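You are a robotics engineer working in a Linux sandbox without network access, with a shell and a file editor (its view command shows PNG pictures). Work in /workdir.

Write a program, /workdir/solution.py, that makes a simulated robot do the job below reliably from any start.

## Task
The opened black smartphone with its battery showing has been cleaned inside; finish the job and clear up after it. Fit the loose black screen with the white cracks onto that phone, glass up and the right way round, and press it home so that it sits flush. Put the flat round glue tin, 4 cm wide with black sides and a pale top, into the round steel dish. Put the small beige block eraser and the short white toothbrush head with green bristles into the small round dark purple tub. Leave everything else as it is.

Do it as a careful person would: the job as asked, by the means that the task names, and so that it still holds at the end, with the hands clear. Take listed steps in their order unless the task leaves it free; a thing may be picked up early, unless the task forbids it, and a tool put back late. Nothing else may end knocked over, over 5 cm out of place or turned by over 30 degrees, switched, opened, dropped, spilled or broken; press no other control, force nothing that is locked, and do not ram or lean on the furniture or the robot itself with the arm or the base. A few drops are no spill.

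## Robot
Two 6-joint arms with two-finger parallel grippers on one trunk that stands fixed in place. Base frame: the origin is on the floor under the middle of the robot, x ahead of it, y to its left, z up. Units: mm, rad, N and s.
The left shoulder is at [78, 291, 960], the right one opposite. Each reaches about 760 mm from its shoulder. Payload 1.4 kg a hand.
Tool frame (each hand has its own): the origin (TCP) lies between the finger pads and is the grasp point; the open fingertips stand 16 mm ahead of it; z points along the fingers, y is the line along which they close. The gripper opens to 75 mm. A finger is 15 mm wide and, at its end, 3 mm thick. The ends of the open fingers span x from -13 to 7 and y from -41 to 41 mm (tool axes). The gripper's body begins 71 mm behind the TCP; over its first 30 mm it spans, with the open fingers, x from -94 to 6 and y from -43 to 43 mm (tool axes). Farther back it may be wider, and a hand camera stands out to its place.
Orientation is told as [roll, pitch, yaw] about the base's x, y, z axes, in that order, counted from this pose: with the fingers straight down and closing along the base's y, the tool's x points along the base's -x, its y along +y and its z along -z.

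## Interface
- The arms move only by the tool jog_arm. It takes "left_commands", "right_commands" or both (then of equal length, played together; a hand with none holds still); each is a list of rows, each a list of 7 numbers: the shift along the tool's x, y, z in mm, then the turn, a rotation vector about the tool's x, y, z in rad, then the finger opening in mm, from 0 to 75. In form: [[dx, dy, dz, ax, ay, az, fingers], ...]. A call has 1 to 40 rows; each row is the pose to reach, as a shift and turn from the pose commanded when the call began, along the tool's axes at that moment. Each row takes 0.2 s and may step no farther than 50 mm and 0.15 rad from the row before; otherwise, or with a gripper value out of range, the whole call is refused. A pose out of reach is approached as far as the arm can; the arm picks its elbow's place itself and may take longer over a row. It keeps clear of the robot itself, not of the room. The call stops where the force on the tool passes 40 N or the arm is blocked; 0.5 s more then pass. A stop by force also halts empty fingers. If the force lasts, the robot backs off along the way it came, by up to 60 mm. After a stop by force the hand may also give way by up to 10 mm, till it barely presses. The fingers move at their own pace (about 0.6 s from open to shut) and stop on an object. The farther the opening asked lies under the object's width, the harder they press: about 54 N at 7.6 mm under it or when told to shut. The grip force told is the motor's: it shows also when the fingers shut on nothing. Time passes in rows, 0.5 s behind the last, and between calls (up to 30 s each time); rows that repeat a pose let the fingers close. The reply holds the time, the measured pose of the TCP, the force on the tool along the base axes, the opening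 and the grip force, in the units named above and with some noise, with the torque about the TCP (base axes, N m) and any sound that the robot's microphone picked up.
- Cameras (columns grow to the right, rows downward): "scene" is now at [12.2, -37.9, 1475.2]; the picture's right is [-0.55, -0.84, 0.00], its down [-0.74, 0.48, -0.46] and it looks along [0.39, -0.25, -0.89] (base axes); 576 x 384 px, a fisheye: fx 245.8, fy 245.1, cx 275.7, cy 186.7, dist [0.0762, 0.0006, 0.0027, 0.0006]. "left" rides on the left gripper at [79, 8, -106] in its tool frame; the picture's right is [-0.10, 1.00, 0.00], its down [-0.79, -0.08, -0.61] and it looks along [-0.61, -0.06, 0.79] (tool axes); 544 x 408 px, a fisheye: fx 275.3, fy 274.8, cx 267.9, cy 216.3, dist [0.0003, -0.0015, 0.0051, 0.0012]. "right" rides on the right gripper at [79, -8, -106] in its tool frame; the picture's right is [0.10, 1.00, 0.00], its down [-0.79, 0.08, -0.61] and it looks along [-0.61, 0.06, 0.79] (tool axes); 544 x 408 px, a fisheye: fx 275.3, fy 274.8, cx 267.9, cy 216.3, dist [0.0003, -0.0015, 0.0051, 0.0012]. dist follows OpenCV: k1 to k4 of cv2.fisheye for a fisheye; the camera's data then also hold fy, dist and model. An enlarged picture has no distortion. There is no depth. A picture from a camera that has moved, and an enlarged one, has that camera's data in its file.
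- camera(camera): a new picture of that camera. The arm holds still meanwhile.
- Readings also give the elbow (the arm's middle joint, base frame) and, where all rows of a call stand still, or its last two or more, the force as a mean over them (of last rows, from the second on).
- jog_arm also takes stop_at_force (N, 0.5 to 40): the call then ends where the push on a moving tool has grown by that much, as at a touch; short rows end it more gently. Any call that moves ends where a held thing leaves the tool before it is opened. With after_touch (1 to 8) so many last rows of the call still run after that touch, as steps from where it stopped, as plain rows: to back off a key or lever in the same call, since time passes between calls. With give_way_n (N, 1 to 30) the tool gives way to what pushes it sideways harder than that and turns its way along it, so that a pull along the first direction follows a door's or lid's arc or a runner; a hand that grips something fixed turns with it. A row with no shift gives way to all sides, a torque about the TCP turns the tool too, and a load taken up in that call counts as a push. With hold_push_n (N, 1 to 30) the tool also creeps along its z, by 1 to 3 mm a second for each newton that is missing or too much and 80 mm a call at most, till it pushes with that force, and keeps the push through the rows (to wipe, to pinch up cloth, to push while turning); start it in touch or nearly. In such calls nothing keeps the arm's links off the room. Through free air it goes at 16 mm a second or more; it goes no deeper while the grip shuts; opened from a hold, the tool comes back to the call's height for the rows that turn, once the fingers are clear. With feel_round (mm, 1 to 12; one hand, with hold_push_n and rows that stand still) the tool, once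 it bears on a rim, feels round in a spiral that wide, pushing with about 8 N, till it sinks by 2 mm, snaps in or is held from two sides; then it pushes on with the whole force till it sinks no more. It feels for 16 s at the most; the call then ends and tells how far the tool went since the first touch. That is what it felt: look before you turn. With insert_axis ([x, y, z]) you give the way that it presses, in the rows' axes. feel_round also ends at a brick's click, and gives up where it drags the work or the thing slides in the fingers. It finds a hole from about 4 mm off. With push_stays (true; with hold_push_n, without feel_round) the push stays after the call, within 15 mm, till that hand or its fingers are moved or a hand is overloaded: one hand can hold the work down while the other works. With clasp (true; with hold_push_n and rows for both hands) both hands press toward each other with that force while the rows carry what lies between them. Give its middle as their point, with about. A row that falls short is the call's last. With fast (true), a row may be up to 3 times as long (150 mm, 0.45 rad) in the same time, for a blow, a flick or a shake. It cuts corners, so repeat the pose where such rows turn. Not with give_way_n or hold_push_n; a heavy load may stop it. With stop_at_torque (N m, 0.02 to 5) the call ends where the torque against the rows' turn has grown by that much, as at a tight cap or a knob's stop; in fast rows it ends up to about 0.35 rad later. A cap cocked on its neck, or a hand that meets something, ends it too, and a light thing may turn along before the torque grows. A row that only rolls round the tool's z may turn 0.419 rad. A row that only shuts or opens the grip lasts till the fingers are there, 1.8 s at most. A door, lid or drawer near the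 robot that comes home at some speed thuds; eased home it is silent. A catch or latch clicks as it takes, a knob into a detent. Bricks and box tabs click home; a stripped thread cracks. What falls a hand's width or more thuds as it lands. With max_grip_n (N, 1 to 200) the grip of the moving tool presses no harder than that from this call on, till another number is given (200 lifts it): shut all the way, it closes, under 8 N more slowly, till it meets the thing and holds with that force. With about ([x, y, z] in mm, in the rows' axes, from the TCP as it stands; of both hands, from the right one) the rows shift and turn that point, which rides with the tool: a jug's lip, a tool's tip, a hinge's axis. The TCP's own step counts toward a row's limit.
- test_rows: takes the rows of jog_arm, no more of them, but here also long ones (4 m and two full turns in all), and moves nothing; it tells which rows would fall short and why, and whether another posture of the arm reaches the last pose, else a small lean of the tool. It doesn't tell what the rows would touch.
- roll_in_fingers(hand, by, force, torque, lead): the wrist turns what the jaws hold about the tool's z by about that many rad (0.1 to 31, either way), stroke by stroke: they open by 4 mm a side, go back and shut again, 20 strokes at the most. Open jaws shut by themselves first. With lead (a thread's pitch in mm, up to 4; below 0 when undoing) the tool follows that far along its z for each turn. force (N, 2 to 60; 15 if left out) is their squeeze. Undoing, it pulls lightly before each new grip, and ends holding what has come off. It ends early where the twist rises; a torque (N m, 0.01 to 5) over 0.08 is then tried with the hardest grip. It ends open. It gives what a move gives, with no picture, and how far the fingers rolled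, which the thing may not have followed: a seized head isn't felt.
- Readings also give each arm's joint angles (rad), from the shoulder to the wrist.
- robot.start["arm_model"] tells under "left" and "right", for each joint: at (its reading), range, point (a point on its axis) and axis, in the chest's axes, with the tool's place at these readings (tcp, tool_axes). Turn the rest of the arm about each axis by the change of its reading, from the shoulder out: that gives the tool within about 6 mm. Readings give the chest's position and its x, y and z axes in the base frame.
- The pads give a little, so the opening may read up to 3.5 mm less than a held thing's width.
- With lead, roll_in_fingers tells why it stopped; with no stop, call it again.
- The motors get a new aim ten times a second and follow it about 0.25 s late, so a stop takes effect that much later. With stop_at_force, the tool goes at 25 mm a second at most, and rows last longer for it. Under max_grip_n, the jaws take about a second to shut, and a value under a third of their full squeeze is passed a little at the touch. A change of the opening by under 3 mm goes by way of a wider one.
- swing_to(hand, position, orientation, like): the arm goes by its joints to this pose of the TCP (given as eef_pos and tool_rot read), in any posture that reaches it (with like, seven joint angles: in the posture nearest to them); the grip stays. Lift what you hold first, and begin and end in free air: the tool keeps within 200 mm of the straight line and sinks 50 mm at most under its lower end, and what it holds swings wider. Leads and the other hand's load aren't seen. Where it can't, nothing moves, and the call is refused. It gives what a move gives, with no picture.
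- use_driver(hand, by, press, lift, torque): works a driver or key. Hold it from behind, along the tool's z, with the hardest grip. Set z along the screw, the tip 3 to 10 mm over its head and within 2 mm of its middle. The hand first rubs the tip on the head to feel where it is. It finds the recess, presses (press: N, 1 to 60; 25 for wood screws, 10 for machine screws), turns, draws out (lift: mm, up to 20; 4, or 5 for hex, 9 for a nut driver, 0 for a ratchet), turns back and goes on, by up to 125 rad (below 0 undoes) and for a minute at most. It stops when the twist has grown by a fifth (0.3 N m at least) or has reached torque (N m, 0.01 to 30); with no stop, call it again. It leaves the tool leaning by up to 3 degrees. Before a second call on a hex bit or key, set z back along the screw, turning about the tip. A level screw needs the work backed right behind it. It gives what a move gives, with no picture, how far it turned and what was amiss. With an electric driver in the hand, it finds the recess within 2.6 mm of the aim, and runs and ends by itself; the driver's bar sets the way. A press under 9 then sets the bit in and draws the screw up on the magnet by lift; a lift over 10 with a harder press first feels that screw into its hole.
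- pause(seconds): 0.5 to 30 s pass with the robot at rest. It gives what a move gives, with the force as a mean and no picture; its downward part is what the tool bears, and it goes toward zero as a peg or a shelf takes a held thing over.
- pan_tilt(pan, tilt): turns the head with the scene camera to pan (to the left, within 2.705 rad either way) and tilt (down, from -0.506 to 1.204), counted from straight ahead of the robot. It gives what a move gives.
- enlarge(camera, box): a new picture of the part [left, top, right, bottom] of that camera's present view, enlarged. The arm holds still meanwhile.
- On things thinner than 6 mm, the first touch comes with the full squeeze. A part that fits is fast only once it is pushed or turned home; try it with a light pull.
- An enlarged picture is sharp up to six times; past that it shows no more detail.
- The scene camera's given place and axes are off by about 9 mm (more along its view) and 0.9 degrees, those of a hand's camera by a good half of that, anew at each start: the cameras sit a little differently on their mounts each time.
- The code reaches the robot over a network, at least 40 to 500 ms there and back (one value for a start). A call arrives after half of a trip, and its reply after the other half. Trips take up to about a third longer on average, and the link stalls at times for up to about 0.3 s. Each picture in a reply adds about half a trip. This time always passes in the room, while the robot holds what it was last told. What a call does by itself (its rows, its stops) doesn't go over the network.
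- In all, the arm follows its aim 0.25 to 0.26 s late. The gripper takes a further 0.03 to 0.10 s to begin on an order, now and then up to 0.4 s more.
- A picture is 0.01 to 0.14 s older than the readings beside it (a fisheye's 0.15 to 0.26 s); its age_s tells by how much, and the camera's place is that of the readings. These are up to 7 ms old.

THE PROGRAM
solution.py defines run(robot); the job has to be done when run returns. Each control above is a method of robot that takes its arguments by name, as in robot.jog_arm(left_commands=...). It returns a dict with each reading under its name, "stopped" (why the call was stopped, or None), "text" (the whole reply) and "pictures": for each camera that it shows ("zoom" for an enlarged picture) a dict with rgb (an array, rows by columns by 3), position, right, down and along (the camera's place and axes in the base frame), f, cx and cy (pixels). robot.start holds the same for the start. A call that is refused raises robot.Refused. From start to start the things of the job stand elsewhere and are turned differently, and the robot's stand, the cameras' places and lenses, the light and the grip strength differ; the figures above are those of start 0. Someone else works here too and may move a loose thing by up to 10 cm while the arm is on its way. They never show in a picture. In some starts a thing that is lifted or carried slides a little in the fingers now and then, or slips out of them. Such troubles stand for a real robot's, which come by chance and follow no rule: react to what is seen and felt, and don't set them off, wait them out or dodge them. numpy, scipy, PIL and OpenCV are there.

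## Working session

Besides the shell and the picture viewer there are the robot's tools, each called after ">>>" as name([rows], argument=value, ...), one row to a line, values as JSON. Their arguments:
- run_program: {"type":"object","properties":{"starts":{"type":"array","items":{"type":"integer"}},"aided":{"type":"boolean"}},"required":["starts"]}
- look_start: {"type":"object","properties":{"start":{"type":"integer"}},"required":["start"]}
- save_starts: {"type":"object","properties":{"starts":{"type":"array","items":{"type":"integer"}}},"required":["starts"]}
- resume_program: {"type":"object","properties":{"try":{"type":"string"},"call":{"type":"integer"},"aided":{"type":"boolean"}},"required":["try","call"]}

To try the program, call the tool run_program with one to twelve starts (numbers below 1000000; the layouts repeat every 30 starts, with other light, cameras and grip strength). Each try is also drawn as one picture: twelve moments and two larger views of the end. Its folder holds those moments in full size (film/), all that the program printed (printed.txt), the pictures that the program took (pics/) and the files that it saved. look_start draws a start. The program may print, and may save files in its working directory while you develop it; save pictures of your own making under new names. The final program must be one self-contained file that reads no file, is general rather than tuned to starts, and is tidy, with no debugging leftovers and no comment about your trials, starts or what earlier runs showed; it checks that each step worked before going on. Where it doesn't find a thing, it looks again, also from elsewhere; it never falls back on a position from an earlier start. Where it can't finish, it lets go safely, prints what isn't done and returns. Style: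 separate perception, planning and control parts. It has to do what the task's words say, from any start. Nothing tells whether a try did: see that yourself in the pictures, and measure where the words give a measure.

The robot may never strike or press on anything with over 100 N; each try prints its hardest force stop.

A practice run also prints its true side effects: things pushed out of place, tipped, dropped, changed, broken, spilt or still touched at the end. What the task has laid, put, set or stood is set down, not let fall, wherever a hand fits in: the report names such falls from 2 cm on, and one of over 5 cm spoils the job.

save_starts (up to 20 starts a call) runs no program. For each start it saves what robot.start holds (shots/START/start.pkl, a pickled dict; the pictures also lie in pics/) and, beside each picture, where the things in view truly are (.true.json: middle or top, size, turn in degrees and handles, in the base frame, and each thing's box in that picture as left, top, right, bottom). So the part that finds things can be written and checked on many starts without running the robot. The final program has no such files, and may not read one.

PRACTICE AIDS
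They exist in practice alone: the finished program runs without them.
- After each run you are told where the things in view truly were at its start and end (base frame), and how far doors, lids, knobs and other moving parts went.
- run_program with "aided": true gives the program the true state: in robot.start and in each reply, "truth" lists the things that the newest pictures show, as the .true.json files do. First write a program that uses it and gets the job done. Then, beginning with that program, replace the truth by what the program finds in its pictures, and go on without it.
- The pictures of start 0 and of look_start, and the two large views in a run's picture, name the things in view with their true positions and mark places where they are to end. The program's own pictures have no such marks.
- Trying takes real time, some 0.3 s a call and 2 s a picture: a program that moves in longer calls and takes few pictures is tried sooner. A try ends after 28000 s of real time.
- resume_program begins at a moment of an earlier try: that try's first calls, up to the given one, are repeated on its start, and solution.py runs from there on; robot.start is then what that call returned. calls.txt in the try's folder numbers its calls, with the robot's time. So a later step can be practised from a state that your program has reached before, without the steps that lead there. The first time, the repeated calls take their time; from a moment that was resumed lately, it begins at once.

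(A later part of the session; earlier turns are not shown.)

>>> run_program(starts=[0,2,4,5,7,8,13,25], aided=true)

```text
start 0: the program ran to its end; ended at 818 s after 341 calls; force stops 0; side effects: UV glue tin was let fall 5 cm into its place; picture: runs/030_start0/film.png
truly, at the start (base frame, mm): cracked phone middle [459.0, -44.0, 766.0], turned -93.0 degrees; UV glue tin middle [465.0, 95.0, 768.0], turned -90.0 degrees; screw dish top [658.0, 35.0, 784.0], turned -90.0 degrees; rubber eraser middle [581.0, -55.0, 773.0], turned -90.0 degrees; screw tub middle [386.0, 94.0, 781.0], turned 5.0 degrees; toothbrush head middle [523.0, 94.0, 769.0], turned -43.0 degrees; tape wad middle [391.0, 292.0, 761.0], turned -90.0 degrees; abrasive pad middle [408.0, -363.0, 767.0], turned -91.0 degrees; data plug middle [391.0, -330.0, 768.0], turned 165.0 degrees; backlight panel middle [476.0, 225.0, 761.0], turned -177.0 degrees; glue crumb middle [397.0, -269.0, 764.0], turned -90.0 degrees; laminator power switch middle [347.0, 425.0, 809.0], turned to -12.0 degrees (shut -12.0, open 12.0); back film middle [469.0, -346.0, 766.0], turned -90.0 degrees; cracked screen middle [383.0, -40.0, 765.0], turned -92.0 degrees; flux syringe plunger middle [437.0, -290.0, 766.0], slid to 0.0 (shut 0.0, open 19.0); steel tweezers arm middle [463.0, -308.0, 767.0], turned to 3.0 degrees (shut 3.0, open 0.0)
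truly, at the end (base frame, mm): cracked phone middle [460.0, -44.0, 766.0], turned -93.0 degrees; UV glue tin middle [529.0, 38.0, 769.0], turned -89.0 degrees; screw dish top [658.0, 35.0, 784.0], turned -90.0 degrees; rubber eraser middle [381.0, 93.0, 773.0], turned -14.0 degrees; screw tub middle [380.0, 100.0, 781.0], turned 12.0 degrees; toothbrush head middle [377.0, 97.0, 784.0], turned -119.0 degrees; laminator power switch middle [347.0, 425.0, 809.0], turned to -12.0 degrees (shut -12.0, open 12.0); laminator lid middle [486.0, 452.0, 861.0], turned to -0.0 degrees (shut 0.0, open 100.0); laminator start button middle [350.0, 470.0, 810.0], slid to -0.0 (shut 0.0, open 2.0); tape wad middle [391.0, 292.0, 761.0], turned -90.0 degrees; contact strip middle [388.0, 279.0, 760.0], turned -90.0 degrees; data plug middle [391.0, -330.0, 768.0], turned 165.0 degrees; glue crumb middle [397.0, -269.0, 764.0], turned -90.0 degrees; abrasive pad middle [408.0, -363.0, 767.0], turned -91.0 degrees; vacuum laminator middle [485.0, 452.0, 806.0], turned -90.0 degrees; flux syringe plunger middle [437.0, -290.0, 766.0], slid to 0.0 (shut 0.0, open 19.0)
truly, parts that move: laminator power switch turns from -12 (shut) to 12 (open) degrees: -12 at the start, -12 to -12 on the way, -12 at the end; flux syringe plunger slides from 0 (shut) to 19 (open) mm: 0 at the start, 0 to 0 on the way, 0 at the end; steel tweezers arm turns from 3 (shut) to 0 (open) degrees: 3 at the start, 3 to 3 on the way, 3 at the end; laminator lid turns from 0 (shut) to 100 (open) degrees: -0 at the start, -0 to -0 on the way, -0 at the end; laminator start button slides from 0 (shut) to 2 (open) mm: -0 at the start, -0 to -0 on the way, -0 at the end; black tweezers arm turns from 3 (shut)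 to 0 (open) degrees: 3 at the start, 3 to 3 on the way, 3 at the end; glue syringe plunger slides from 0 (shut) to 19 (open) mm: 0 at the start, 0 to 0 on the way, 0 at the end; three key slides from 0 (shut) to 1 (open) mm: -0 at the start, -0 to -0 on the way, -0 at the end
Starting over: stopped in row 14 (left hand): the held thing left the tool; the commanded pose is now the measured one
Starting over: stopped in row 10 (left hand): the held thing left the tool; the commanded pose is now the measured one
Starting over: dropped eraser
Starting over: the fingers missed the eraser
Starting over: dropped brush
Starting over: stopped in row 9 (left hand): the held thing left the tool; the commanded pose is now the measured one
Starting over: the fingers missed the brush
Not done: the tin is not in the dish

start 2: the program ran to its end; ended at 411 s after 217 calls; force stops 0; side effects: none; picture: runs/030_start2/film.png
truly, at the start (base frame, mm): cracked phone middle [409.0, -44.0, 766.0], turned -93.0 degrees; UV glue tin middle [415.0, 95.0, 768.0], turned -90.0 degrees; screw dish top [608.0, 35.0, 784.0], turned -90.0 degrees; rubber eraser middle [531.0, -55.0, 773.0], turned -90.0 degrees; screw tub middle [339.0, 86.0, 780.0], turned -176.0 degrees; toothbrush head middle [473.0, 94.0, 769.0], turned -43.0 degrees; tape wad middle [341.0, 292.0, 761.0], turned -90.0 degrees; backlight panel middle [426.0, 225.0, 761.0], turned -177.0 degrees; cracked screen middle [333.0, -40.0, 765.0], turned -92.0 degrees; charging port flex middle [484.0, 116.0, 766.0], turned -118.0 degrees; steel spatula middle [358.0, -204.0, 765.0], turned 54.0 degrees; phone battery middle [408.0, -54.0, 766.0], turned -93.0 degrees; laminator power switch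 middle [297.0, 425.0, 809.0], turned to -12.0 degrees (shut -12.0, open 12.0); black tweezers arm middle [396.0, -199.0, 767.0], turned to 3.0 degrees (shut 3.0, open 0.0); black tweezers middle [403.0, -195.0, 764.0], turned 29.0 degrees; glue syringe plunger middle [417.0, -208.0, 766.0], slid to 0.0 (shut 0.0, open 19.0)
truly, at the end (base frame, mm): cracked phone middle [409.0, -44.0, 766.0], turned -93.0 degrees; UV glue tin middle [597.0, 30.0, 790.0], turned -105.0 degrees; screw dish top [608.0, 35.0, 784.0], turned -90.0 degrees; rubber eraser middle [341.0, 89.0, 772.0], turned -56.0 degrees; screw tub middle [339.0, 86.0, 780.0], turned -176.0 degrees; toothbrush head middle [351.0, 87.0, 782.0], turned 72.0 degrees; laminator lid middle [436.0, 452.0, 861.0], turned to -0.0 degrees (shut 0.0, open 100.0); data plug middle [341.0, -331.0, 768.0], turned 165.0 degrees; glue crumb middle [347.0, -269.0, 764.0], turned -90.0 degrees; abrasive pad middle [358.0, -363.0, 767.0], turned -91.0 degrees; flux syringe plunger middle [387.0, -290.0, 766.0], slid to 0.0 (shut 0.0, open 19.0); tape wad middle [341.0, 292.0, 761.0], turned -90.0 degrees; steel tweezers arm middle [413.0, -308.0, 767.0], turned to 3.0 degrees (shut 3.0, open 0.0); steel spatula middle [358.0, -204.0, 765.0], turned 54.0 degrees; flux syringe middle [424.0, -279.0, 766.0], turned -164.0 degrees; steel tweezers middle [419.0, -306.0, 764.0], turned 16.0 degrees
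truly, parts that move: laminator power switch turns from -12 (shut) to 12 (open) degrees: -12 at the start, -12 to -12 on the way, -12 at the end; black tweezers arm turns from 3 (shut) to 0 (open) degrees: 3 at the start, 3 to 3 on the way, 3 at the end; glue syringe plunger slides from 0 (shut) to 19 (open) mm: 0 at the start, 0 to 0 on the way, 0 at the end; flux syringe plunger slides from 0 (shut) to 19 (open) mm: 0 at the start, 0 to 0 on the way, 0 at the end; laminator lid turns from 0 (shut) to 100 (open) degrees: -0 at the start, -0 to -0 on the way, -0 at the end; laminator start button slides from 0 (shut) to 2 (open) mm: -0 at the start, -0 to -0 on the way, -0 at the end; steel tweezers arm turns from 3 (shut) to 0 (open) degrees: 3 at the start, 3 to 3 on the way, 3 at the end; spray pump slides from 0 (shut) to 6 (open) mm: -0 at the start, -0 to -0 on the way, -0 at the end
Starting over: dropped tin
Starting over: dropped eraser
Starting over: the brush has moved
Starting over: dropped brush
The job is done.

start 4: the program ran to its end; ended at 492 s after 226 calls; force stops 0; side effects: none; picture: runs/030_start4/film.png
truly, at the start (base frame, mm): cracked phone middle [459.0, -94.0, 766.0], turned -93.0 degrees; UV glue tin middle [465.0, 45.0, 768.0], turned -90.0 degrees; screw dish top [658.0, -15.0, 784.0], turned -90.0 degrees; rubber eraser middle [581.0, -105.0, 773.0], turned -90.0 degrees; screw tub middle [383.0, 35.0, 780.0], turned -91.0 degrees; toothbrush head middle [523.0, 44.0, 769.0], turned -43.0 degrees; cracked screen middle [383.0, -90.0, 765.0], turned -92.0 degrees; steel spatula middle [408.0, -254.0, 765.0], turned 54.0 degrees; phone battery middle [458.0, -104.0, 766.0], turned -93.0 degrees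; black tweezers arm middle [446.0, -249.0, 767.0], turned to 3.0 degrees (shut 3.0, open 0.0); black tweezers middle [453.0, -245.0, 764.0], turned 29.0 degrees; glue crumb middle [397.0, -319.0, 764.0], turned -90.0 degrees; glue syringe plunger middle [467.0, -258.0, 766.0], slid to 0.0 (shut 0.0, open 19.0); tape wad middle [391.0, 242.0, 761.0], turned -90.0 degrees; glue syringe middle [499.0, -239.0, 766.0], turned -150.0 degrees; flux syringe plunger middle [437.0, -340.0, 766.0], slid to 0.0 (shut 0.0, open 19.0)
truly, at the end (base frame, mm): cracked phone middle [459.0, -94.0, 766.0], turned -93.0 degrees; UV glue tin middle [640.0, -24.0, 790.0], turned -154.0 degrees; screw dish top [658.0, -15.0, 784.0], turned -90.0 degrees; rubber eraser middle [381.0, 42.0, 772.0], turned -128.0 degrees; screw tub middle [381.0, 37.0, 780.0], turned -91.0 degrees; toothbrush head middle [381.0, 28.0, 783.0], turned -31.0 degrees; laminator lid middle [486.0, 402.0, 861.0], turned to -0.0 degrees (shut 0.0, open 100.0); vacuum laminator middle [485.0, 402.0, 806.0], turned -90.0 degrees; glue crumb middle [397.0, -319.0, 764.0], turned -90.0 degrees; tape wad middle [391.0, 242.0, 761.0], turned -90.0 degrees; data plug middle [391.0, -381.0, 768.0], turned 165.0 degrees; steel spatula middle [408.0, -254.0, 765.0], turned 54.0 degrees; flux syringe plunger middle [437.0, -340.0, 766.0], slid to 0.0 (shut 0.0, open 19.0); abrasive pad middle [408.0, -413.0, 767.0], turned -91.0 degrees; black tweezers arm middle [446.0, -249.0, 767.0], turned to 3.0 degrees (shut 3.0, open 0.0); black tweezers middle [453.0, -245.0, 764.0], turned 29.0 degrees
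truly, parts that move: black tweezers arm turns from 3 (shut) to 0 (open) degrees: 3 at the start, 3 to 3 on the way, 3 at the end; glue syringe plunger slides from 0 (shut) to 19 (open) mm: 0 at the start, 0 to 0 on the way, 0 at the end; flux syringe plunger slides from 0 (shut) to 19 (open) mm: 0 at the start, 0 to 0 on the way, 0 at the end; laminator power switch turns from -12 (shut) to 12 (open) degrees: -12 at the start, -12 to -12 on the way, -12 at the end; laminator lid turns from 0 (shut) to 100 (open) degrees: -0 at the start, -0 to -0 on the way, -0 at the end; laminator start button slides from 0 (shut) to 2 (open) mm: -0 at the start, -0 to -0 on the way, -0 at the end; three key slides from 0 (shut) to 1 (open) mm: -0 at the start, -0 to -0 on the way, -0 at the end; six key slides from 0 (shut) to 1 (open) mm: -0 at the start, -0 to -0 on the way, -0 at the end
Starting over: the tin has moved
Starting over: dropped tin
Starting over: dropped eraser
Starting over: dropped brush
The job is done.

start 5: the program ran to its end; ended at 501 s after 257 calls; force stops 0; side effects: screw tub was pushed out of place; picture: runs/030_start5/film.png
truly, at the start (base frame, mm): cracked phone middle [459.0, 6.0, 766.0], turned -93.0 degrees; UV glue tin middle [465.0, 145.0, 768.0], turned -90.0 degrees; screw dish top [658.0, 85.0, 784.0], turned -90.0 degrees; rubber eraser middle [581.0, -5.0, 773.0], turned -90.0 degrees; screw tub middle [390.0, 135.0, 779.0], turned 178.0 degrees; toothbrush head middle [523.0, 144.0, 769.0], turned -43.0 degrees; cracked screen middle [383.0, 10.0, 765.0], turned -92.0 degrees; steel spatula middle [408.0, -154.0, 765.0], turned 54.0 degrees; black tweezers arm middle [446.0, -149.0, 767.0], turned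 to 3.0 degrees (shut 3.0, open 0.0); glue crumb middle [397.0, -219.0, 764.0], turned -90.0 degrees; black tweezers middle [453.0, -145.0, 764.0], turned 29.0 degrees; phone battery middle [458.0, -4.0, 766.0], turned -93.0 degrees; tape wad middle [391.0, 342.0, 761.0], turned -90.0 degrees; glue syringe plunger middle [467.0, -158.0, 766.0], slid to 0.0 (shut 0.0, open 19.0); backlight panel middle [476.0, 275.0, 761.0], turned -177.0 degrees; flux syringe plunger middle [437.0, -240.0, 766.0], slid to 0.0 (shut 0.0, open 19.0)
truly, at the end (base frame, mm): cracked phone middle [459.0, 6.0, 766.0], turned -93.0 degrees; UV glue tin middle [636.0, 88.0, 790.0], turned -157.0 degrees; screw dish top [658.0, 85.0, 784.0], turned -90.0 degrees; rubber eraser middle [358.0, 165.0, 773.0], turned -65.0 degrees; screw tub middle [360.0, 167.0, 781.0], turned 139.0 degrees; toothbrush head middle [361.0, 168.0, 790.0], turned -23.0 degrees; data plug middle [391.0, -281.0, 768.0], turned 165.0 degrees; abrasive pad middle [408.0, -313.0, 767.0], turned -91.0 degrees; glue crumb middle [397.0, -219.0, 764.0], turned -90.0 degrees; laminator lid middle [486.0, 502.0, 861.0], turned to -0.0 degrees (shut 0.0, open 100.0); flux syringe plunger middle [437.0, -240.0, 766.0], slid to 0.0 (shut 0.0, open 19.0); contact strip middle [388.0, 329.0, 760.0], turned -90.0 degrees; contact strip middle [394.0, 327.0, 760.0], turned -90.0 degrees; tape wad middle [391.0, 342.0, 761.0], turned -90.0 degrees; steel tweezers arm middle [463.0, -258.0, 767.0], turned to 3.0 degrees (shut 3.0, open 0.0); steel tweezers middle [469.0, -256.0, 764.0], turned 16.0 degrees
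truly, parts that move: black tweezers arm turns from 3 (shut) to 0 (open) degrees: 3 at the start, 3 to 3 on the way, 3 at the end; glue syringe plunger slides from 0 (shut) to 19 (open) mm: 0 at the start, 0 to 0 on the way, 0 at the end; flux syringe plunger slides from 0 (shut) to 19 (open) mm: 0 at the start, 0 to 0 on the way, 0 at the end; laminator power switch turns from -12 (shut) to 12 (open) degrees: -12 at the start, -12 to -12 on the way, -12 at the end; laminator lid turns from 0 (shut) to 100 (open) degrees: -0 at the start, -0 to -0 on the way, -0 at the end; laminator start button slides from 0 (shut) to 2 (open) mm: -0 at the start, -0 to -0 on the way, -0 at the end; steel tweezers arm turns from 3 (shut) to 0 (open) degrees: 3 at the start, 3 to 3 on the way, 3 at the end
Starting over: stopped in row 9 (left hand): the held thing left the tool; the commanded pose is now the measured one
Starting over: dropped eraser
Starting over: the tub has moved
Starting over: dropped brush
The job is done.

start 7: the program ran to its end; ended at 803 s after 316 calls; force stops 0; side effects: none; picture: runs/030_start7/film.png
truly, at the start (base frame, mm): cracked phone middle [459.0, -94.0, 766.0], turned -93.0 degrees; UV glue tin middle [458.0, 25.0, 768.0], turned 180.0 degrees; screw dish top [658.0, -15.0, 784.0], turned -90.0 degrees; rubber eraser middle [581.0, -105.0, 773.0], turned -90.0 degrees; screw tub middle [390.0, 49.0, 780.0], turned -90.0 degrees; toothbrush head middle [523.0, 44.0, 769.0], turned -43.0 degrees; cracked screen middle [383.0, -90.0, 765.0], turned -92.0 degrees; tape wad middle [391.0, 242.0, 761.0], turned -90.0 degrees; steel spatula middle [408.0, -254.0, 765.0], turned 54.0 degrees; phone battery middle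 [458.0, -104.0, 766.0], turned -93.0 degrees; black tweezers arm middle [446.0, -249.0, 767.0], turned to 3.0 degrees (shut 3.0, open 0.0); backlight panel middle [476.0, 175.0, 761.0], turned -177.0 degrees; black tweezers middle [453.0, -245.0, 764.0], turned 29.0 degrees; glue crumb middle [397.0, -319.0, 764.0], turned -90.0 degrees; glue syringe plunger middle [467.0, -258.0, 766.0], slid to 0.0 (shut 0.0, open 19.0); laminator power switch middle [347.0, 375.0, 809.0], turned to -12.0 degrees (shut -12.0, open 12.0)
truly, at the end (base frame, mm): cracked phone middle [459.0, -94.0, 766.0], turned -93.0 degrees; UV glue tin middle [631.0, -3.0, 790.0], turned 117.0 degrees; screw dish top [658.0, -15.0, 784.0], turned -90.0 degrees; rubber eraser middle [390.0, 58.0, 780.0], turned -42.0 degrees; screw tub middle [388.0, 49.0, 780.0], turned -90.0 degrees; toothbrush head middle [379.0, 49.0, 774.0], turned -50.0 degrees; laminator lid middle [486.0, 402.0, 861.0], turned to -0.0 degrees (shut 0.0, open 100.0); glue crumb middle [397.0, -319.0, 764.0], turned -90.0 degrees; vacuum laminator middle [485.0, 402.0, 806.0], turned -90.0 degrees; tape wad middle [391.0, 242.0, 761.0], turned -90.0 degrees; data plug middle [391.0, -381.0, 768.0], turned 165.0 degrees; contact strip middle [388.0, 229.0, 760.0], turned -90.0 degrees; steel spatula middle [408.0, -254.0, 765.0], turned 54.0 degrees; contact strip middle [394.0, 227.0, 760.0], turned -90.0 degrees; flux syringe plunger middle [437.0, -340.0, 766.0], slid to 0.0 (shut 0.0, open 19.0); black tweezers arm middle [446.0, -249.0, 767.0], turned to 3.0 degrees (shut 3.0, open 0.0)
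truly, parts that move: black tweezers arm turns from 3 (shut) to 0 (open) degrees: 3 at the start, 3 to 3 on the way, 3 at the end; glue syringe plunger slides from 0 (shut) to 19 (open) mm: 0 at the start, 0 to 0 on the way, 0 at the end; laminator power switch turns from -12 (shut) to 12 (open) degrees: -12 at the start, -12 to -12 on the way, -12 at the end; flux syringe plunger slides from 0 (shut) to 19 (open) mm: 0 at the start, 0 to 0 on the way, 0 at the end; laminator lid turns from 0 (shut) to 100 (open) degrees: -0 at the start, -0 to -0 on the way, -0 at the end; laminator start button slides from 0 (shut) to 2 (open) mm: -0 at the start, -0 to -0 on the way, -0 at the end; three key slides from 0 (shut) to 1 (open) mm: -0 at the start, -0 to -0 on the way, -0 at the end; six key slides from 0 (shut) to 1 (open) mm: -0 at the start, -0 to -0 on the way, -0 at the end
Starting over: dropped tin
Starting over: dropped eraser
Starting over: the eraser is not where it was
Starting over: the eraser is not where it was
Starting over: the eraser is not where it was
Starting over: dropped brush
The job is done.

start 8: the program ran to its end; ended at 536 s after 260 calls; force stops 0; side effects: none; picture: runs/030_start8/film.png
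truly, at the start (base frame, mm): cracked phone middle [409.0, -44.0, 766.0], turned -93.0 degrees; UV glue tin middle [400.0, 86.0, 768.0], turned 99.0 degrees; screw dish top [608.0, 35.0, 784.0], turned -90.0 degrees; rubber eraser middle [531.0, -55.0, 773.0], turned -90.0 degrees; screw tub middle [327.0, 90.0, 781.0], turned 0.0 degrees; toothbrush head middle [473.0, 94.0, 769.0], turned -43.0 degrees; steel spatula middle [358.0, -204.0, 765.0], turned 54.0 degrees; tape wad middle [341.0, 292.0, 761.0], turned -90.0 degrees; cracked screen middle [333.0, -40.0, 765.0], turned -92.0 degrees; backlight panel middle [426.0, 225.0, 761.0], turned -177.0 degrees; black tweezers arm middle [396.0, -199.0, 767.0], turned to 3.0 degrees (shut 3.0, open 0.0); black tweezers middle [403.0, -195.0, 764.0], turned 29.0 degrees; phone battery middle [408.0, -54.0, 766.0], turned -93.0 degrees; glue syringe plunger middle [417.0, -208.0, 766.0], slid to 0.0 (shut 0.0, open 19.0); glue crumb middle [347.0, -269.0, 764.0], turned -90.0 degrees; glue syringe middle [449.0, -189.0, 766.0], turned -150.0 degrees
truly, at the end (base frame, mm): cracked phone middle [407.0, -43.0, 766.0], turned -93.0 degrees; UV glue tin middle [591.0, 23.0, 790.0], turned 91.0 degrees; screw dish top [608.0, 35.0, 784.0], turned -90.0 degrees; rubber eraser middle [325.0, 96.0, 773.0], turned -122.0 degrees; screw tub middle [325.0, 90.0, 781.0], turned 3.0 degrees; toothbrush head middle [328.0, 91.0, 787.0], turned -53.0 degrees; laminator lid middle [436.0, 452.0, 861.0], turned to -0.0 degrees (shut 0.0, open 100.0); tape wad middle [341.0, 292.0, 761.0], turned -90.0 degrees; contact strip middle [338.0, 279.0, 760.0], turned -90.0 degrees; contact strip middle [344.0, 277.0, 760.0],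 turned -90.0 degrees; vacuum laminator middle [435.0, 452.0, 806.0], turned -90.0 degrees; spray pump middle [635.0, 277.0, 924.0], slid to -0.0 (shut 0.0, open 6.0); data plug middle [341.0, -331.0, 768.0], turned 165.0 degrees; glue crumb middle [347.0, -269.0, 764.0], turned -90.0 degrees; abrasive pad middle [358.0, -363.0, 767.0], turned -91.0 degrees; flux syringe plunger middle [387.0, -290.0, 766.0], slid to 0.0 (shut 0.0, open 19.0)
truly, parts that move: black tweezers arm turns from 3 (shut) to 0 (open) degrees: 3 at the start, 3 to 3 on the way, 3 at the end; glue syringe plunger slides from 0 (shut) to 19 (open) mm: 0 at the start, 0 to 0 on the way, 0 at the end; flux syringe plunger slides from 0 (shut) to 19 (open) mm: 0 at the start, 0 to 0 on the way, 0 at the end; laminator lid turns from 0 (shut) to 100 (open) degrees: -0 at the start, -0 to -0 on the way, -0 at the end; laminator power switch turns from -12 (shut) to 12 (open) degrees: -12 at the start, -12 to -12 on the way, -12 at the end; laminator start button slides from 0 (shut) to 2 (open) mm: -0 at the start, -0 to -0 on the way, -0 at the end; spray pump slides from 0 (shut) to 6 (open) mm: -0 at the start, -0 to -0 on the way, -0 at the end; steel tweezers arm turns from 3 (shut) to 0 (open) degrees: 3 at the start, 3 to 3 on the way, 3 at the end
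Starting over: the phone is not where it was
Starting over: dropped tin
Starting over: dropped eraser
Starting over: dropped brush
The job is done.

start 13: the program ran to its end; ended at 536 s after 240 calls; force stops 0; side effects: UV glue tin was let fall 5 cm into its place; picture: runs/030_start13/film.png
truly, at the start (base frame, mm): cracked phone middle [459.0, -94.0, 766.0], turned -93.0 degrees; UV glue tin middle [460.0, 32.0, 768.0], turned 8.0 degrees; screw dish top [658.0, -15.0, 784.0], turned -90.0 degrees; rubber eraser middle [581.0, -105.0, 773.0], turned -90.0 degrees; screw tub middle [390.0, 49.0, 780.0], turned -90.0 degrees; toothbrush head middle [523.0, 44.0, 769.0], turned -43.0 degrees; cracked screen middle [383.0, -90.0, 765.0], turned -92.0 degrees; tape wad middle [391.0, 242.0, 761.0], turned -90.0 degrees; phone battery middle [458.0, -104.0, 766.0], turned -93.0 degrees; steel spatula middle [408.0, -254.0, 765.0], turned 54.0 degrees; black tweezers arm middle [446.0, -249.0, 767.0], turned to 3.0 degrees (shut 3.0, open 0.0); backlight panel middle [476.0, 175.0, 761.0], turned -177.0 degrees; black tweezers middle [453.0, -245.0, 764.0], turned 29.0 degrees; laminator power switch middle [347.0, 375.0, 809.0], turned to -12.0 degrees (shut -12.0, open 12.0); glue syringe plunger middle [467.0, -258.0, 766.0], slid to 0.0 (shut 0.0, open 19.0); glue crumb middle [397.0, -319.0, 764.0], turned -90.0 degrees
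truly, at the end (base frame, mm): cracked phone middle [460.0, -94.0, 766.0], turned -93.0 degrees; UV glue tin middle [534.0, -14.0, 769.0], turned -154.0 degrees; screw dish top [658.0, -15.0, 784.0], turned -90.0 degrees; rubber eraser middle [387.0, 49.0, 773.0], turned -34.0 degrees; screw tub middle [388.0, 50.0, 780.0], turned -90.0 degrees; toothbrush head middle [385.0, 55.0, 784.0], turned -39.0 degrees; laminator power switch middle [347.0, 375.0, 809.0], turned to -12.0 degrees (shut -12.0, open 12.0); laminator lid middle [486.0, 402.0, 861.0], turned to -0.0 degrees (shut 0.0, open 100.0); laminator start button middle [351.0, 420.0, 810.0], slid to -0.0 (shut 0.0, open 2.0); glue crumb middle [397.0, -319.0, 764.0], turned -90.0 degrees; vacuum laminator middle [485.0, 402.0, 806.0], turned -90.0 degrees; data plug middle [391.0, -381.0, 768.0], turned 165.0 degrees; steel spatula middle [408.0, -254.0, 765.0], turned 54.0 degrees; tape wad middle [391.0, 242.0, 761.0], turned -90.0 degrees; contact strip middle [388.0, 229.0, 760.0], turned -90.0 degrees; contact strip middle [394.0, 227.0, 760.0], turned -90.0 degrees
truly, parts that move: black tweezers arm turns from 3 (shut) to 0 (open) degrees: 3 at the start, 3 to 3 on the way, 3 at the end; laminator power switch turns from -12 (shut) to 12 (open) degrees: -12 at the start, -12 to -12 on the way, -12 at the end; glue syringe plunger slides from 0 (shut) to 19 (open) mm: 0 at the start, 0 to 0 on the way, 0 at the end; laminator lid turns from 0 (shut) to 100 (open) degrees: -0 at the start, -0 to -0 on the way, -0 at the end; laminator start button slides from 0 (shut) to 2 (open) mm: -0 at the start, -0 to -0 on the way, -0 at the end; flux syringe plunger slides from 0 (shut) to 19 (open) mm: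 0 at the start, 0 to 0 on the way, 0 at the end; three key slides from 0 (shut) to 1 (open) mm: -0 at the start, -0 to -0 on the way, -0 at the end; six key slides from 0 (shut) to 1 (open) mm: -0 at the start, -0 to -0 on the way, -0 at the end
Starting over: the tin has moved
Starting over: dropped tin
Starting over: dropped eraser
Starting over: dropped brush
Not done: the tin is not in the dish

start 25: the program ran to its end; ended at 443 s after 223 calls; force stops 0; side effects: none; picture: runs/030_start25/film.png
truly, at the start (base frame, mm): cracked phone middle [409.0, 6.0, 766.0], turned -93.0 degrees; UV glue tin middle [415.0, 145.0, 768.0], turned -90.0 degrees; screw dish top [608.0, 85.0, 784.0], turned -90.0 degrees; screw tub middle [340.0, 149.0, 780.0], turned -90.0 degrees; toothbrush head middle [473.0, 144.0, 769.0], turned -43.0 degrees; abrasive pad middle [358.0, -313.0, 767.0], turned -91.0 degrees; film tab middle [397.0, 236.0, 760.0], turned -90.0 degrees; data plug middle [341.0, -281.0, 768.0], turned 165.0 degrees; back film middle [419.0, -296.0, 766.0], turned -90.0 degrees; tape wad middle [341.0, 342.0, 761.0], turned -90.0 degrees; cracked screen middle [333.0, 10.0, 765.0], turned -92.0 degrees; backlight panel middle [426.0, 275.0, 761.0], turned -177.0 degrees; dirty rag middle [502.0, -297.0, 771.0], its own corners [[417.0, -258.0, 774.0], [435.0, -362.0, 763.0], [595.0, -332.0, 769.0], [571.0, -227.0, 767.0]], 90% lying open; steel tweezers arm middle [413.0, -258.0, 767.0], turned to 3.0 degrees (shut 3.0, open 0.0); steel tweezers middle [419.0, -256.0, 764.0], turned 16.0 degrees; charging port flex middle [484.0, 166.0, 766.0], turned -118.0 degrees
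truly, at the end (base frame, mm): cracked phone middle [409.0, 6.0, 766.0], turned -93.0 degrees; UV glue tin middle [593.0, 89.0, 790.0], turned -112.0 degrees; screw dish top [608.0, 85.0, 784.0], turned -90.0 degrees; rubber eraser middle [332.0, 154.0, 773.0], turned -109.0 degrees; screw tub middle [340.0, 149.0, 780.0], turned -90.0 degrees; toothbrush head middle [342.0, 152.0, 784.0], turned -35.0 degrees; laminator lid middle [436.0, 502.0, 861.0], turned to -0.0 degrees (shut 0.0, open 100.0); data plug middle [341.0, -281.0, 768.0], turned 165.0 degrees; abrasive pad middle [358.0, -313.0, 767.0], turned -91.0 degrees; contact strip middle [338.0, 329.0, 760.0], turned -90.0 degrees; contact strip middle [344.0, 327.0, 760.0], turned -90.0 degrees; tape wad middle [341.0, 342.0, 761.0], turned -90.0 degrees; spray pump middle [635.0, 327.0, 924.0], slid to -0.0 (shut 0.0, open 6.0); glue crumb middle [347.0, -219.0, 764.0], turned -90.0 degrees; flux syringe plunger middle [387.0, -240.0, 766.0], slid to 0.0 (shut 0.0, open 19.0); steel tweezers arm middle [413.0, -258.0, 767.0], turned to 3.0 degrees (shut 3.0, open 0.0)
truly, parts that move: steel tweezers arm turns from 3 (shut) to 0 (open) degrees: 3 at the start, 3 to 3 on the way, 3 at the end; flux syringe plunger slides from 0 (shut) to 19 (open) mm: 0 at the start, 0 to 0 on the way, 0 at the end; laminator lid turns from 0 (shut) to 100 (open) degrees: -0 at the start, -0 to -0 on the way, -0 at the end; laminator power switch turns from -12 (shut) to 12 (open) degrees: -12 at the start, -12 to -12 on the way, -12 at the end; spray pump slides from 0 (shut) to 6 (open) mm: -0 at the start, -0 to -0 on the way, -0 at the end; laminator start button slides from 0 (shut) to 2 (open) mm: -0 at the start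, -0 to -0 on the way, -0 at the end; black tweezers arm turns from 3 (shut) to 0 (open) degrees: 3 at the start, 3 to 3 on the way, 3 at the end; glue syringe plunger slides from 0 (shut) to 19 (open) mm: 0 at the start, 0 to 0 on the way, 0 at the end
Starting over: dropped tin
Starting over: the tin is not where it was
Starting over: dropped eraser
Starting over: dropped brush
The job is done.
```

```bash
cd /workdir; for s in 0 13; do echo "=== $s"; sed -n '/PLAN tin/,/PLAN eraser/p' runs/030_start$s/say.txt | grep -v -E '^(locate|  cal|bare)' | cut -c1-230; done
```

```text
=== 0
PLAN tin ('left', np.float64(0.54), 0.35, 0)
sight tin d [0.1 0.2 0. ] mis 0.3
close [0.7 0.2 0. ]
at grip [-0.2 -0.3 -1. ] toe [458.2 101.9 766.5] tin=([465, 95, 768], -90, 0, [763, 774])
width 40.8 tin=([465, 95, 768], -90, 0, [763, 774])
!! 186.9 stopped in row 14 (left hand): the held thing left the tool; the commanded pose is now the measured one ['stopped in row 14 (left hand): the held thing left the tool; the commanded pose is now the measured one']
HALTED stopped in row 14 (left hand): the held thing left the tool; the commanded pose is now the measured one
SURVEY screen [452 -37 772  87] tin [549  60 774   0] eraser [577 -49 772   0] brush [513 104 766 -42] tub [378 101 797   0] dish [648  42 812   0]
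  scores tin 0.87 tin 0.93 slab screen 0.82/1.00 tin 0.81 eraser 0.72 brush 0.75 tub 0.62 dish 0.46 tin 0.05 in_eraser 0.00 in_brush 0.00
PLAN tin ('left', np.float64(-0.45), 0.6, 0)
sight tin d [ 0.7 -1.   0.2] mis 1.6
close [0.1 0.1 0. ]
at grip [-4.2  0.2  0.3] toe [553.9  57.7 767.9] tin=([557, 53, 769], -109, 2, [763, 776])
width 40.5 tin=([557, 55, 769], -110, 2, [763, 776])
!! 241.4 stopped in row 10 (left hand): the held thing left the tool; the commanded pose is now the measured one ['stopped in row 10 (left hand): the held thing left the tool; the commanded pose is now the measured one']
HALTED stopped in row 10 (left hand): the held thing left the tool; the commanded pose is now the measured one
SURVEY screen [452 -37 772  87] eraser [577 -49 772   0] brush [508 108 766 -42] tub [378 101 797   0] dish [648  42 812   0]
  scores tin 0.93 tin 0.97 slab screen 0.82/1.00 tin 0.08 eraser 0.72 brush 0.76 tub 0.62 dish 0.45 tin 0.05 in_eraser 0.00 in_brush 0.00
SURVEY screen [452 -37 772  87] eraser [577 -49 772   0] brush [508 108 766 -42] tub [378 101 797   0] dish [648  42 812   0]
  scores slab screen 0.82/1.00 tin 0.08 eraser 0.72 brush 0.76 tub 0.62 dish 0.45 tin 0.05 in_eraser 0.00 in_brush 0.00
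SURVEY screen [452 -37 772  87] eraser [577 -49 772   0] brush [508 108 766 -42] tub [378 101 797   0] dish [648  42 812   0]
  scores slab screen 0.80/0.99 tin 0.02 tin 0.01 in_eraser 0.00 in_brush 0.00
SURVEY screen [452 -37 772  87] eraser [577 -49 772   0] brush [508 108 766 -42] tub [378 101 797   0] dish [648  42 812   0]
  scores tin 0.02 tin 0.01 in_eraser 0.00 in_brush 0.00
SURVEY screen [452 -37 772  87] eraser [577 -49 772   0] brush [508 108 766 -42] tub [378 101 797   0] dish [648  42 812   0]
  scores slab screen 0.86/1.00 tin 0.03 tin 0.02 in_eraser 0.00 in_brush 0.00
SURVEY screen [452 -37 772  87] eraser [577 -49 772   0] brush [508 108 766 -42] tub [378 101 797   0] dish [648  42 812   0]
  scores tin 0.03 tin 0.01 in_eraser 0.00 in_brush 0.00
SURVEY screen [452 -37 772  87] eraser [577 -49 772   0] brush [508 108 766 -42] tub [378 101 797   0] dish [648  42 812   0]
  scores tin 0.02 tin 0.01 in_eraser 0.00 in_brush 0.00
SURVEY screen [452 -37 772  87] eraser [577 -49 772   0] brush [508 108 766 -42] tub [378 101 797   0] dish [648  42 812   0]
  scores slab screen 0.91/1.00 tin 0.03 tin 0.01 in_eraser 0.00 in_brush 0.00
PLAN eraser ('right', np.float64(0.43), 0.5, 0)
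=== 13
PLAN tin ('right', np.float64(1.88), 0.7, 0)
sight tin d [ 6.5  5.4 -0.3] mis 10.4
HALTED the tin has moved
SURVEY screen [469 -77 772  88] tin [467  49 774   0] eraser [594 -87 772   0] brush [527  64 766 -42] tub [395  64 797   0] dish [664   5 812   0]
  scores tin 0.99 slab screen 0.86/1.00 tin 0.97 eraser 0.75 brush 0.92 tub 0.61 dish 0.44 tin 0.04 in_eraser 0.00 in_brush 0.00
PLAN tin ('right', np.float64(1.48), 0.78, 1)
sight tin d [-0.7 -0.   0.1] mis 0.8
close [-0.8 -0.1  0. ]
at grip [-0.9 -1.7  0.2] toe [467.2  49.4 766.1] tin=([460, 32, 768], 8, 0, [763, 774])
width 40.8 tin=([461, 32, 768], 8, 0, [763, 774])
DROP tin [588.2  18.4 822.4]
LANDED tin=([534, -14, 769], -154, 178, [763, 776])
HALTED dropped tin
SURVEY screen [469 -77 772  88] eraser [594 -87 772   0] brush [527  64 766 -42] tub [394  65 797   0] dish [664   5 812   0]
  scores tin 0.98 tin 0.99 slab screen 0.86/1.00 tin 0.10 eraser 0.75 brush 0.94 tub 0.60 dish 0.45 tin 0.04 in_eraser 0.00 in_brush 0.00
SURVEY screen [469 -77 772  88] eraser [594 -87 772   0] brush [527  64 766 -42] tub [394  65 797   0] dish [664   5 812   0]
  scores slab screen 0.86/1.00 tin 0.10 eraser 0.75 brush 0.94 tub 0.60 dish 0.45 tin 0.04 in_eraser 0.00 in_brush 0.00
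SURVEY screen [469 -77 772  88] eraser [594 -87 772   0] brush [527  64 766 -42] tub [394  65 797   0] dish [664   5 812   0]
  scores tin 0.02 tin 0.01 in_eraser 0.00 in_brush 0.00
SURVEY screen [469 -77 772  88] eraser [594 -87 772   0] brush [527  64 766 -42] tub [394  65 797   0] dish [664   5 812   0]
  scores tin 0.03 tin 0.01 in_eraser 0.00 in_brush 0.00
SURVEY screen [469 -77 772  88] eraser [594 -87 772   0] brush [527  64 766 -42] tub [394  65 797   0] dish [664   5 812   0]
  scores slab screen 0.83/1.00 tin 0.02 tin 0.01 in_eraser 0.00 in_brush 0.00
SURVEY screen [469 -77 772  88] eraser [594 -87 772   0] brush [527  64 766 -42] tub [394  65 797   0] dish [664   5 812   0]
  scores tin 0.03 tin 0.01 in_eraser 0.00 in_brush 0.00
SURVEY screen [469 -77 772  88] eraser [594 -87 772   0] brush [527  64 766 -42] tub [394  65 797   0] dish [664   5 812   0]
  scores slab screen 0.81/1.00 tin 0.02 tin 0.00 in_eraser 0.00 in_brush 0.00
SURVEY screen [469 -77 772  88] eraser [594 -87 772   0] brush [527  64 766 -42] tub [394  65 797   0] dish [664   5 812   0]
  scores slab screen 0.81/1.00 tin 0.03 tin 0.01 in_eraser 0.00 in_brush 0.00
PLAN eraser ('right', np.float64(0.37), 0.5, 0)
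```

```bash
cd /workdir && for s in 5; do echo "=== $s"; sed -n '/PLAN tin/,$p' runs/030_start$s/say.txt | grep -v -E '^(locate|  cal|bare|  scores)' | cut -c1-200; done; grep -h -E '^(DROP|LANDED)' runs/030_start*/say.txt | paste - - | cut -c1-150
```

```text
=== 5
PLAN tin ('left', np.float64(0.83), 0.35, 0)
sight tin d [-0.1  0.4  0. ] mis 0.6
close [0.8 0.7 0. ]
at grip [-0.  -0.2 -0.3] toe [464.2 141.9 765.9] tin=([465, 145, 768], -90, 0, [763, 774])
width 40.7 tin=([464, 146, 768], -90, 0, [763, 774])
!! 169.3 stopped in row 9 (left hand): the held thing left the tool; the commanded pose is now the measured one ['stopped in row 9 (left hand): the held thing left the tool; the commanded pose is now 
HALTED stopped in row 9 (left hand): the held thing left the tool; the commanded pose is now the measured one
SURVEY screen [457   2 772  86] tin [493 134 774   0] eraser [582 -11 772   0] brush [521 144 766 -50] tub [387 131 797   0] dish [653  79 812   0]
PLAN tin ('left', np.float64(0.66), 0.7, 0)
sight tin d [0.5 0.7 0.1] mis 1.2
close [0.6 0.8 0. ]
at grip [ 0.5 -1.1 -0.6] toe [494.6 133.8 765.7] tin=([495, 138, 768], -100, 0, [763, 774])
width 40.7 tin=([495, 138, 768], -100, 0, [763, 774])
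carried [638.2  85.9 821.5] tin=([635, 89, 821], -157, 1, [815, 827])
holder dish None
lowered [ 0.1  0.4 -0.1] [639.4  84.3 790.5] low 784.8507965292036 tin=([636, 88, 790], -157, 1, [784, 796]) dish=([658, 85, 791], -90, 0, [770, 812])
let go tin=([636, 88, 790], -157, 0, [784, 795]) dish=([658, 85, 791], -90, 0, [770, 812])
SURVEY screen [457   2 772  86] tin [651  85 774   0] eraser [582 -11 772   0] brush [521 144 766 -48] tub [387 131 797   0] dish [654  79 812   0]
PLAN eraser ('left', np.float64(-0.52), 0.6, 0)
sight eraser d [-3.6 -0.1  4.5] mis 0.6
close [-1.   0.1  0. ]
at grip [-0.5  0.1 -0.6] toe [573.7 -10.5 772.3] eraser=([581, -5, 773], -90, 7, [767, 779])
width 25.0 eraser=([583, -5, 773], -105, 11, [766, 780])
DROP eraser [437.9  94.6 799.7]
LANDED eraser=([442, 103, 767], -103, 0, [763, 772])
HALTED dropped eraser
SURVEY screen [457   2 772  86] tin [651  85 774   0] eraser [439  98 772   0] brush [521 144 766 -48] tub [387 131 797   0] dish [654  79 812   0]
PLAN eraser ('right', np.float64(1.62), 0.7, 0)
sight eraser d [-0.2  0.2  1.2] mis 1.1
close [ 0.8 -1.7 -0. ]
at grip [3.7 6.6 1.8] toe [429.7  94.3 764.3] eraser=([438, 103, 767], -93, 0, [763, 772])
width 21.4 eraser=([433, 103, 767], -89, 0, [763, 772])
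carried [382.  131.4 803.6] eraser=([389, 135, 802], -129, 9, [795, 808])
holder tub [-52.   5.   0.]
HALTED the tub has moved
SURVEY screen [457   2 772  86] tin [651  85 774   0] eraser [423  97 772   0] brush [521 144 766 -48] tub [359 164 797   0] dish [654  79 812   0]
PLAN eraser ('left', np.float64(-0.9), 0.35, 0)
sight eraser d [-0.3 -0.1  0.5] mis 0.1
close [-1.2 -1.2 -0. ]
at grip [0.6 0.8 0.2] toe [418.7  96.1 767.2] eraser=([425, 101, 767], -93, 0, [763, 772])
width 27.0 eraser=([423, 99, 768], -92, 0, [763, 772])
carried [356.4 160.4 811.3] eraser=([359, 164, 811], -65, 8, [804, 817])
holder tub [-1.   0.5  0. ]
lowered [ 1.1 -0.8  1.2] [355.5 161.3 781.5] low 774.9473415710802 eraser=([359, 165, 781], -65, 8, [774, 788]) tub=([360, 167, 781], 139, 1, [765, 797])
let go eraser=([358, 165, 773], -65, 1, [769, 778]) tub=([360, 167, 781], 139, 1, [765, 797])
SURVEY screen [457   2 772  86] tin [651  85 774   0] eraser [360 163 772   0] brush [521 144 766 -48] tub [359 164 797   0] dish [654  79 812   0]
PLAN brush ('left', 0, 0.6, 0)
sight brush d [ 1.  -2.3  1.4] mis 1.1
close [-1.  -0.5  0. ]
at grip [-1.   0.7 -1.2] toe [520.1 143.1 766. ] brush=([526, 146, 769], -47, 0, [763, 776])
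width 5.2 brush=([527, 145, 770], -47, 1, [763, 776])
DROP brush [452.6 153.2 791.1]
LANDED brush=([459, 155, 770], -38, 2, [763, 778])
HALTED dropped brush
SURVEY screen [457   2 772  86] tin [651  85 774   0] eraser [360 163 772   0] brush [455 154 766 -40] tub [359 164 797   0] dish [654  79 812   0]
PLAN brush ('left', 0, 0.6, 0)
sight brush d [ 0.4 -2.1  2.7] mis 1.0
close [-0.8 -1.2  0. ]
at grip [ 0.9 -0.1 -0.1] toe [452.4 152.5 765.3] brush=([459, 155, 770], -38, 2, [763, 778])
width 5.2 brush=([461, 155, 771], -37, 4, [763, 779])
carried [350.4 167.  826.2] brush=([360, 169, 823], -23, 31, [801, 845])
holder tub [-2.2 -1.3  0. ]
lowered [-0.8 -0.6 -0.4] [350.5 165.6 797.7] low 776.9406572535277 brush=([361, 168, 794], -23, 31, [773, 816]) tub=([360, 167, 781], 139, 1, [765, 797])
let go brush=([361, 168, 790], -23, 24, [771, 809]) tub=([360, 167, 781], 139, 1, [765, 797])
SURVEY screen [457   2 772  86] tin [651  85 774   0] brush [365 173 766 -38] tub [359 164 797   0] dish [654  79 812   0]
DROP eraser [426.5  69.1 809.8]	LANDED eraser=([441, 65, 767], -79, 0, [763, 772])
DROP brush [445.1 110.5 792.3]	LANDED brush=([456, 104, 770], -37, 2, [763, 778])
DROP tin [588.2  18.4 822.4]	LANDED tin=([534, -14, 769], -154, 178, [763, 776])
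DROP eraser [524.4 -35.3 784.5]	LANDED eraser=([520, -53, 768], -75, 4, [763, 774])
DROP brush [449.7  69.7 805.3]	LANDED brush=([447, 54, 770], -40, 2, [763, 778])
DROP tin [479.6  76.3 789.1]	LANDED tin=([468, 75, 776], -93, 23, [760, 793])
DROP eraser [498.3 -25.  781.5]	LANDED eraser=([487, -25, 768], -80, 4, [763, 774])
DROP brush [368.8  91.3 822.3]	LANDED brush=([351, 87, 782], 72, 62, [767, 798])
DROP tin [520.  119.1 825.7]	LANDED tin=([519, 114, 782], -105, 46, [757, 807])
DROP eraser [462.8  55.7 786.3]	LANDED eraser=([459, 52, 771], -88, 19, [763, 779])
DROP brush [408.2 162.6 803. ]	LANDED brush=([410, 158, 769], -16, 0, [763, 776])
DROP tin [479.9  -4.1 788.5]	LANDED tin=([471, 10, 768], -97, 0, [763, 774])
DROP eraser [434.9 -17.9 805. ]	LANDED eraser=([431, -1, 767], -65, 0, [763, 772])
DROP brush [483.1  31.1 785.4]	LANDED brush=([481, 47, 769], -46, 0, [763, 776])
DROP eraser [437.9  94.6 799.7]	LANDED eraser=([442, 103, 767], -103, 0, [763, 772])
DROP brush [452.6 153.2 791.1]	LANDED brush=([459, 155, 770], -38, 2, [763, 778])
DROP tin [557.3   9.4 826. ]	LANDED tin=([564, 1, 771], 139, 6, [762, 779])
DROP eraser [461.9  -4.  794.8]	LANDED eraser=([465, -5, 774], 8, 90, [760, 788])
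DROP brush [425.9  67.8 809.7]	LANDED brush=([444, 68, 771], -72, 3, [763, 779])
DROP tin [469.4  64.  803.3]	LANDED tin=([475, 74, 776], 115, 24, [760, 793])
DROP eraser [366.7  51.1 808.9]	LANDED eraser=([379, 53, 767], -71, 0, [763, 772])
DROP brush [378.3  96.4 799.8]	LANDED brush=([388, 100, 769], -33, 0, [763, 776])
```

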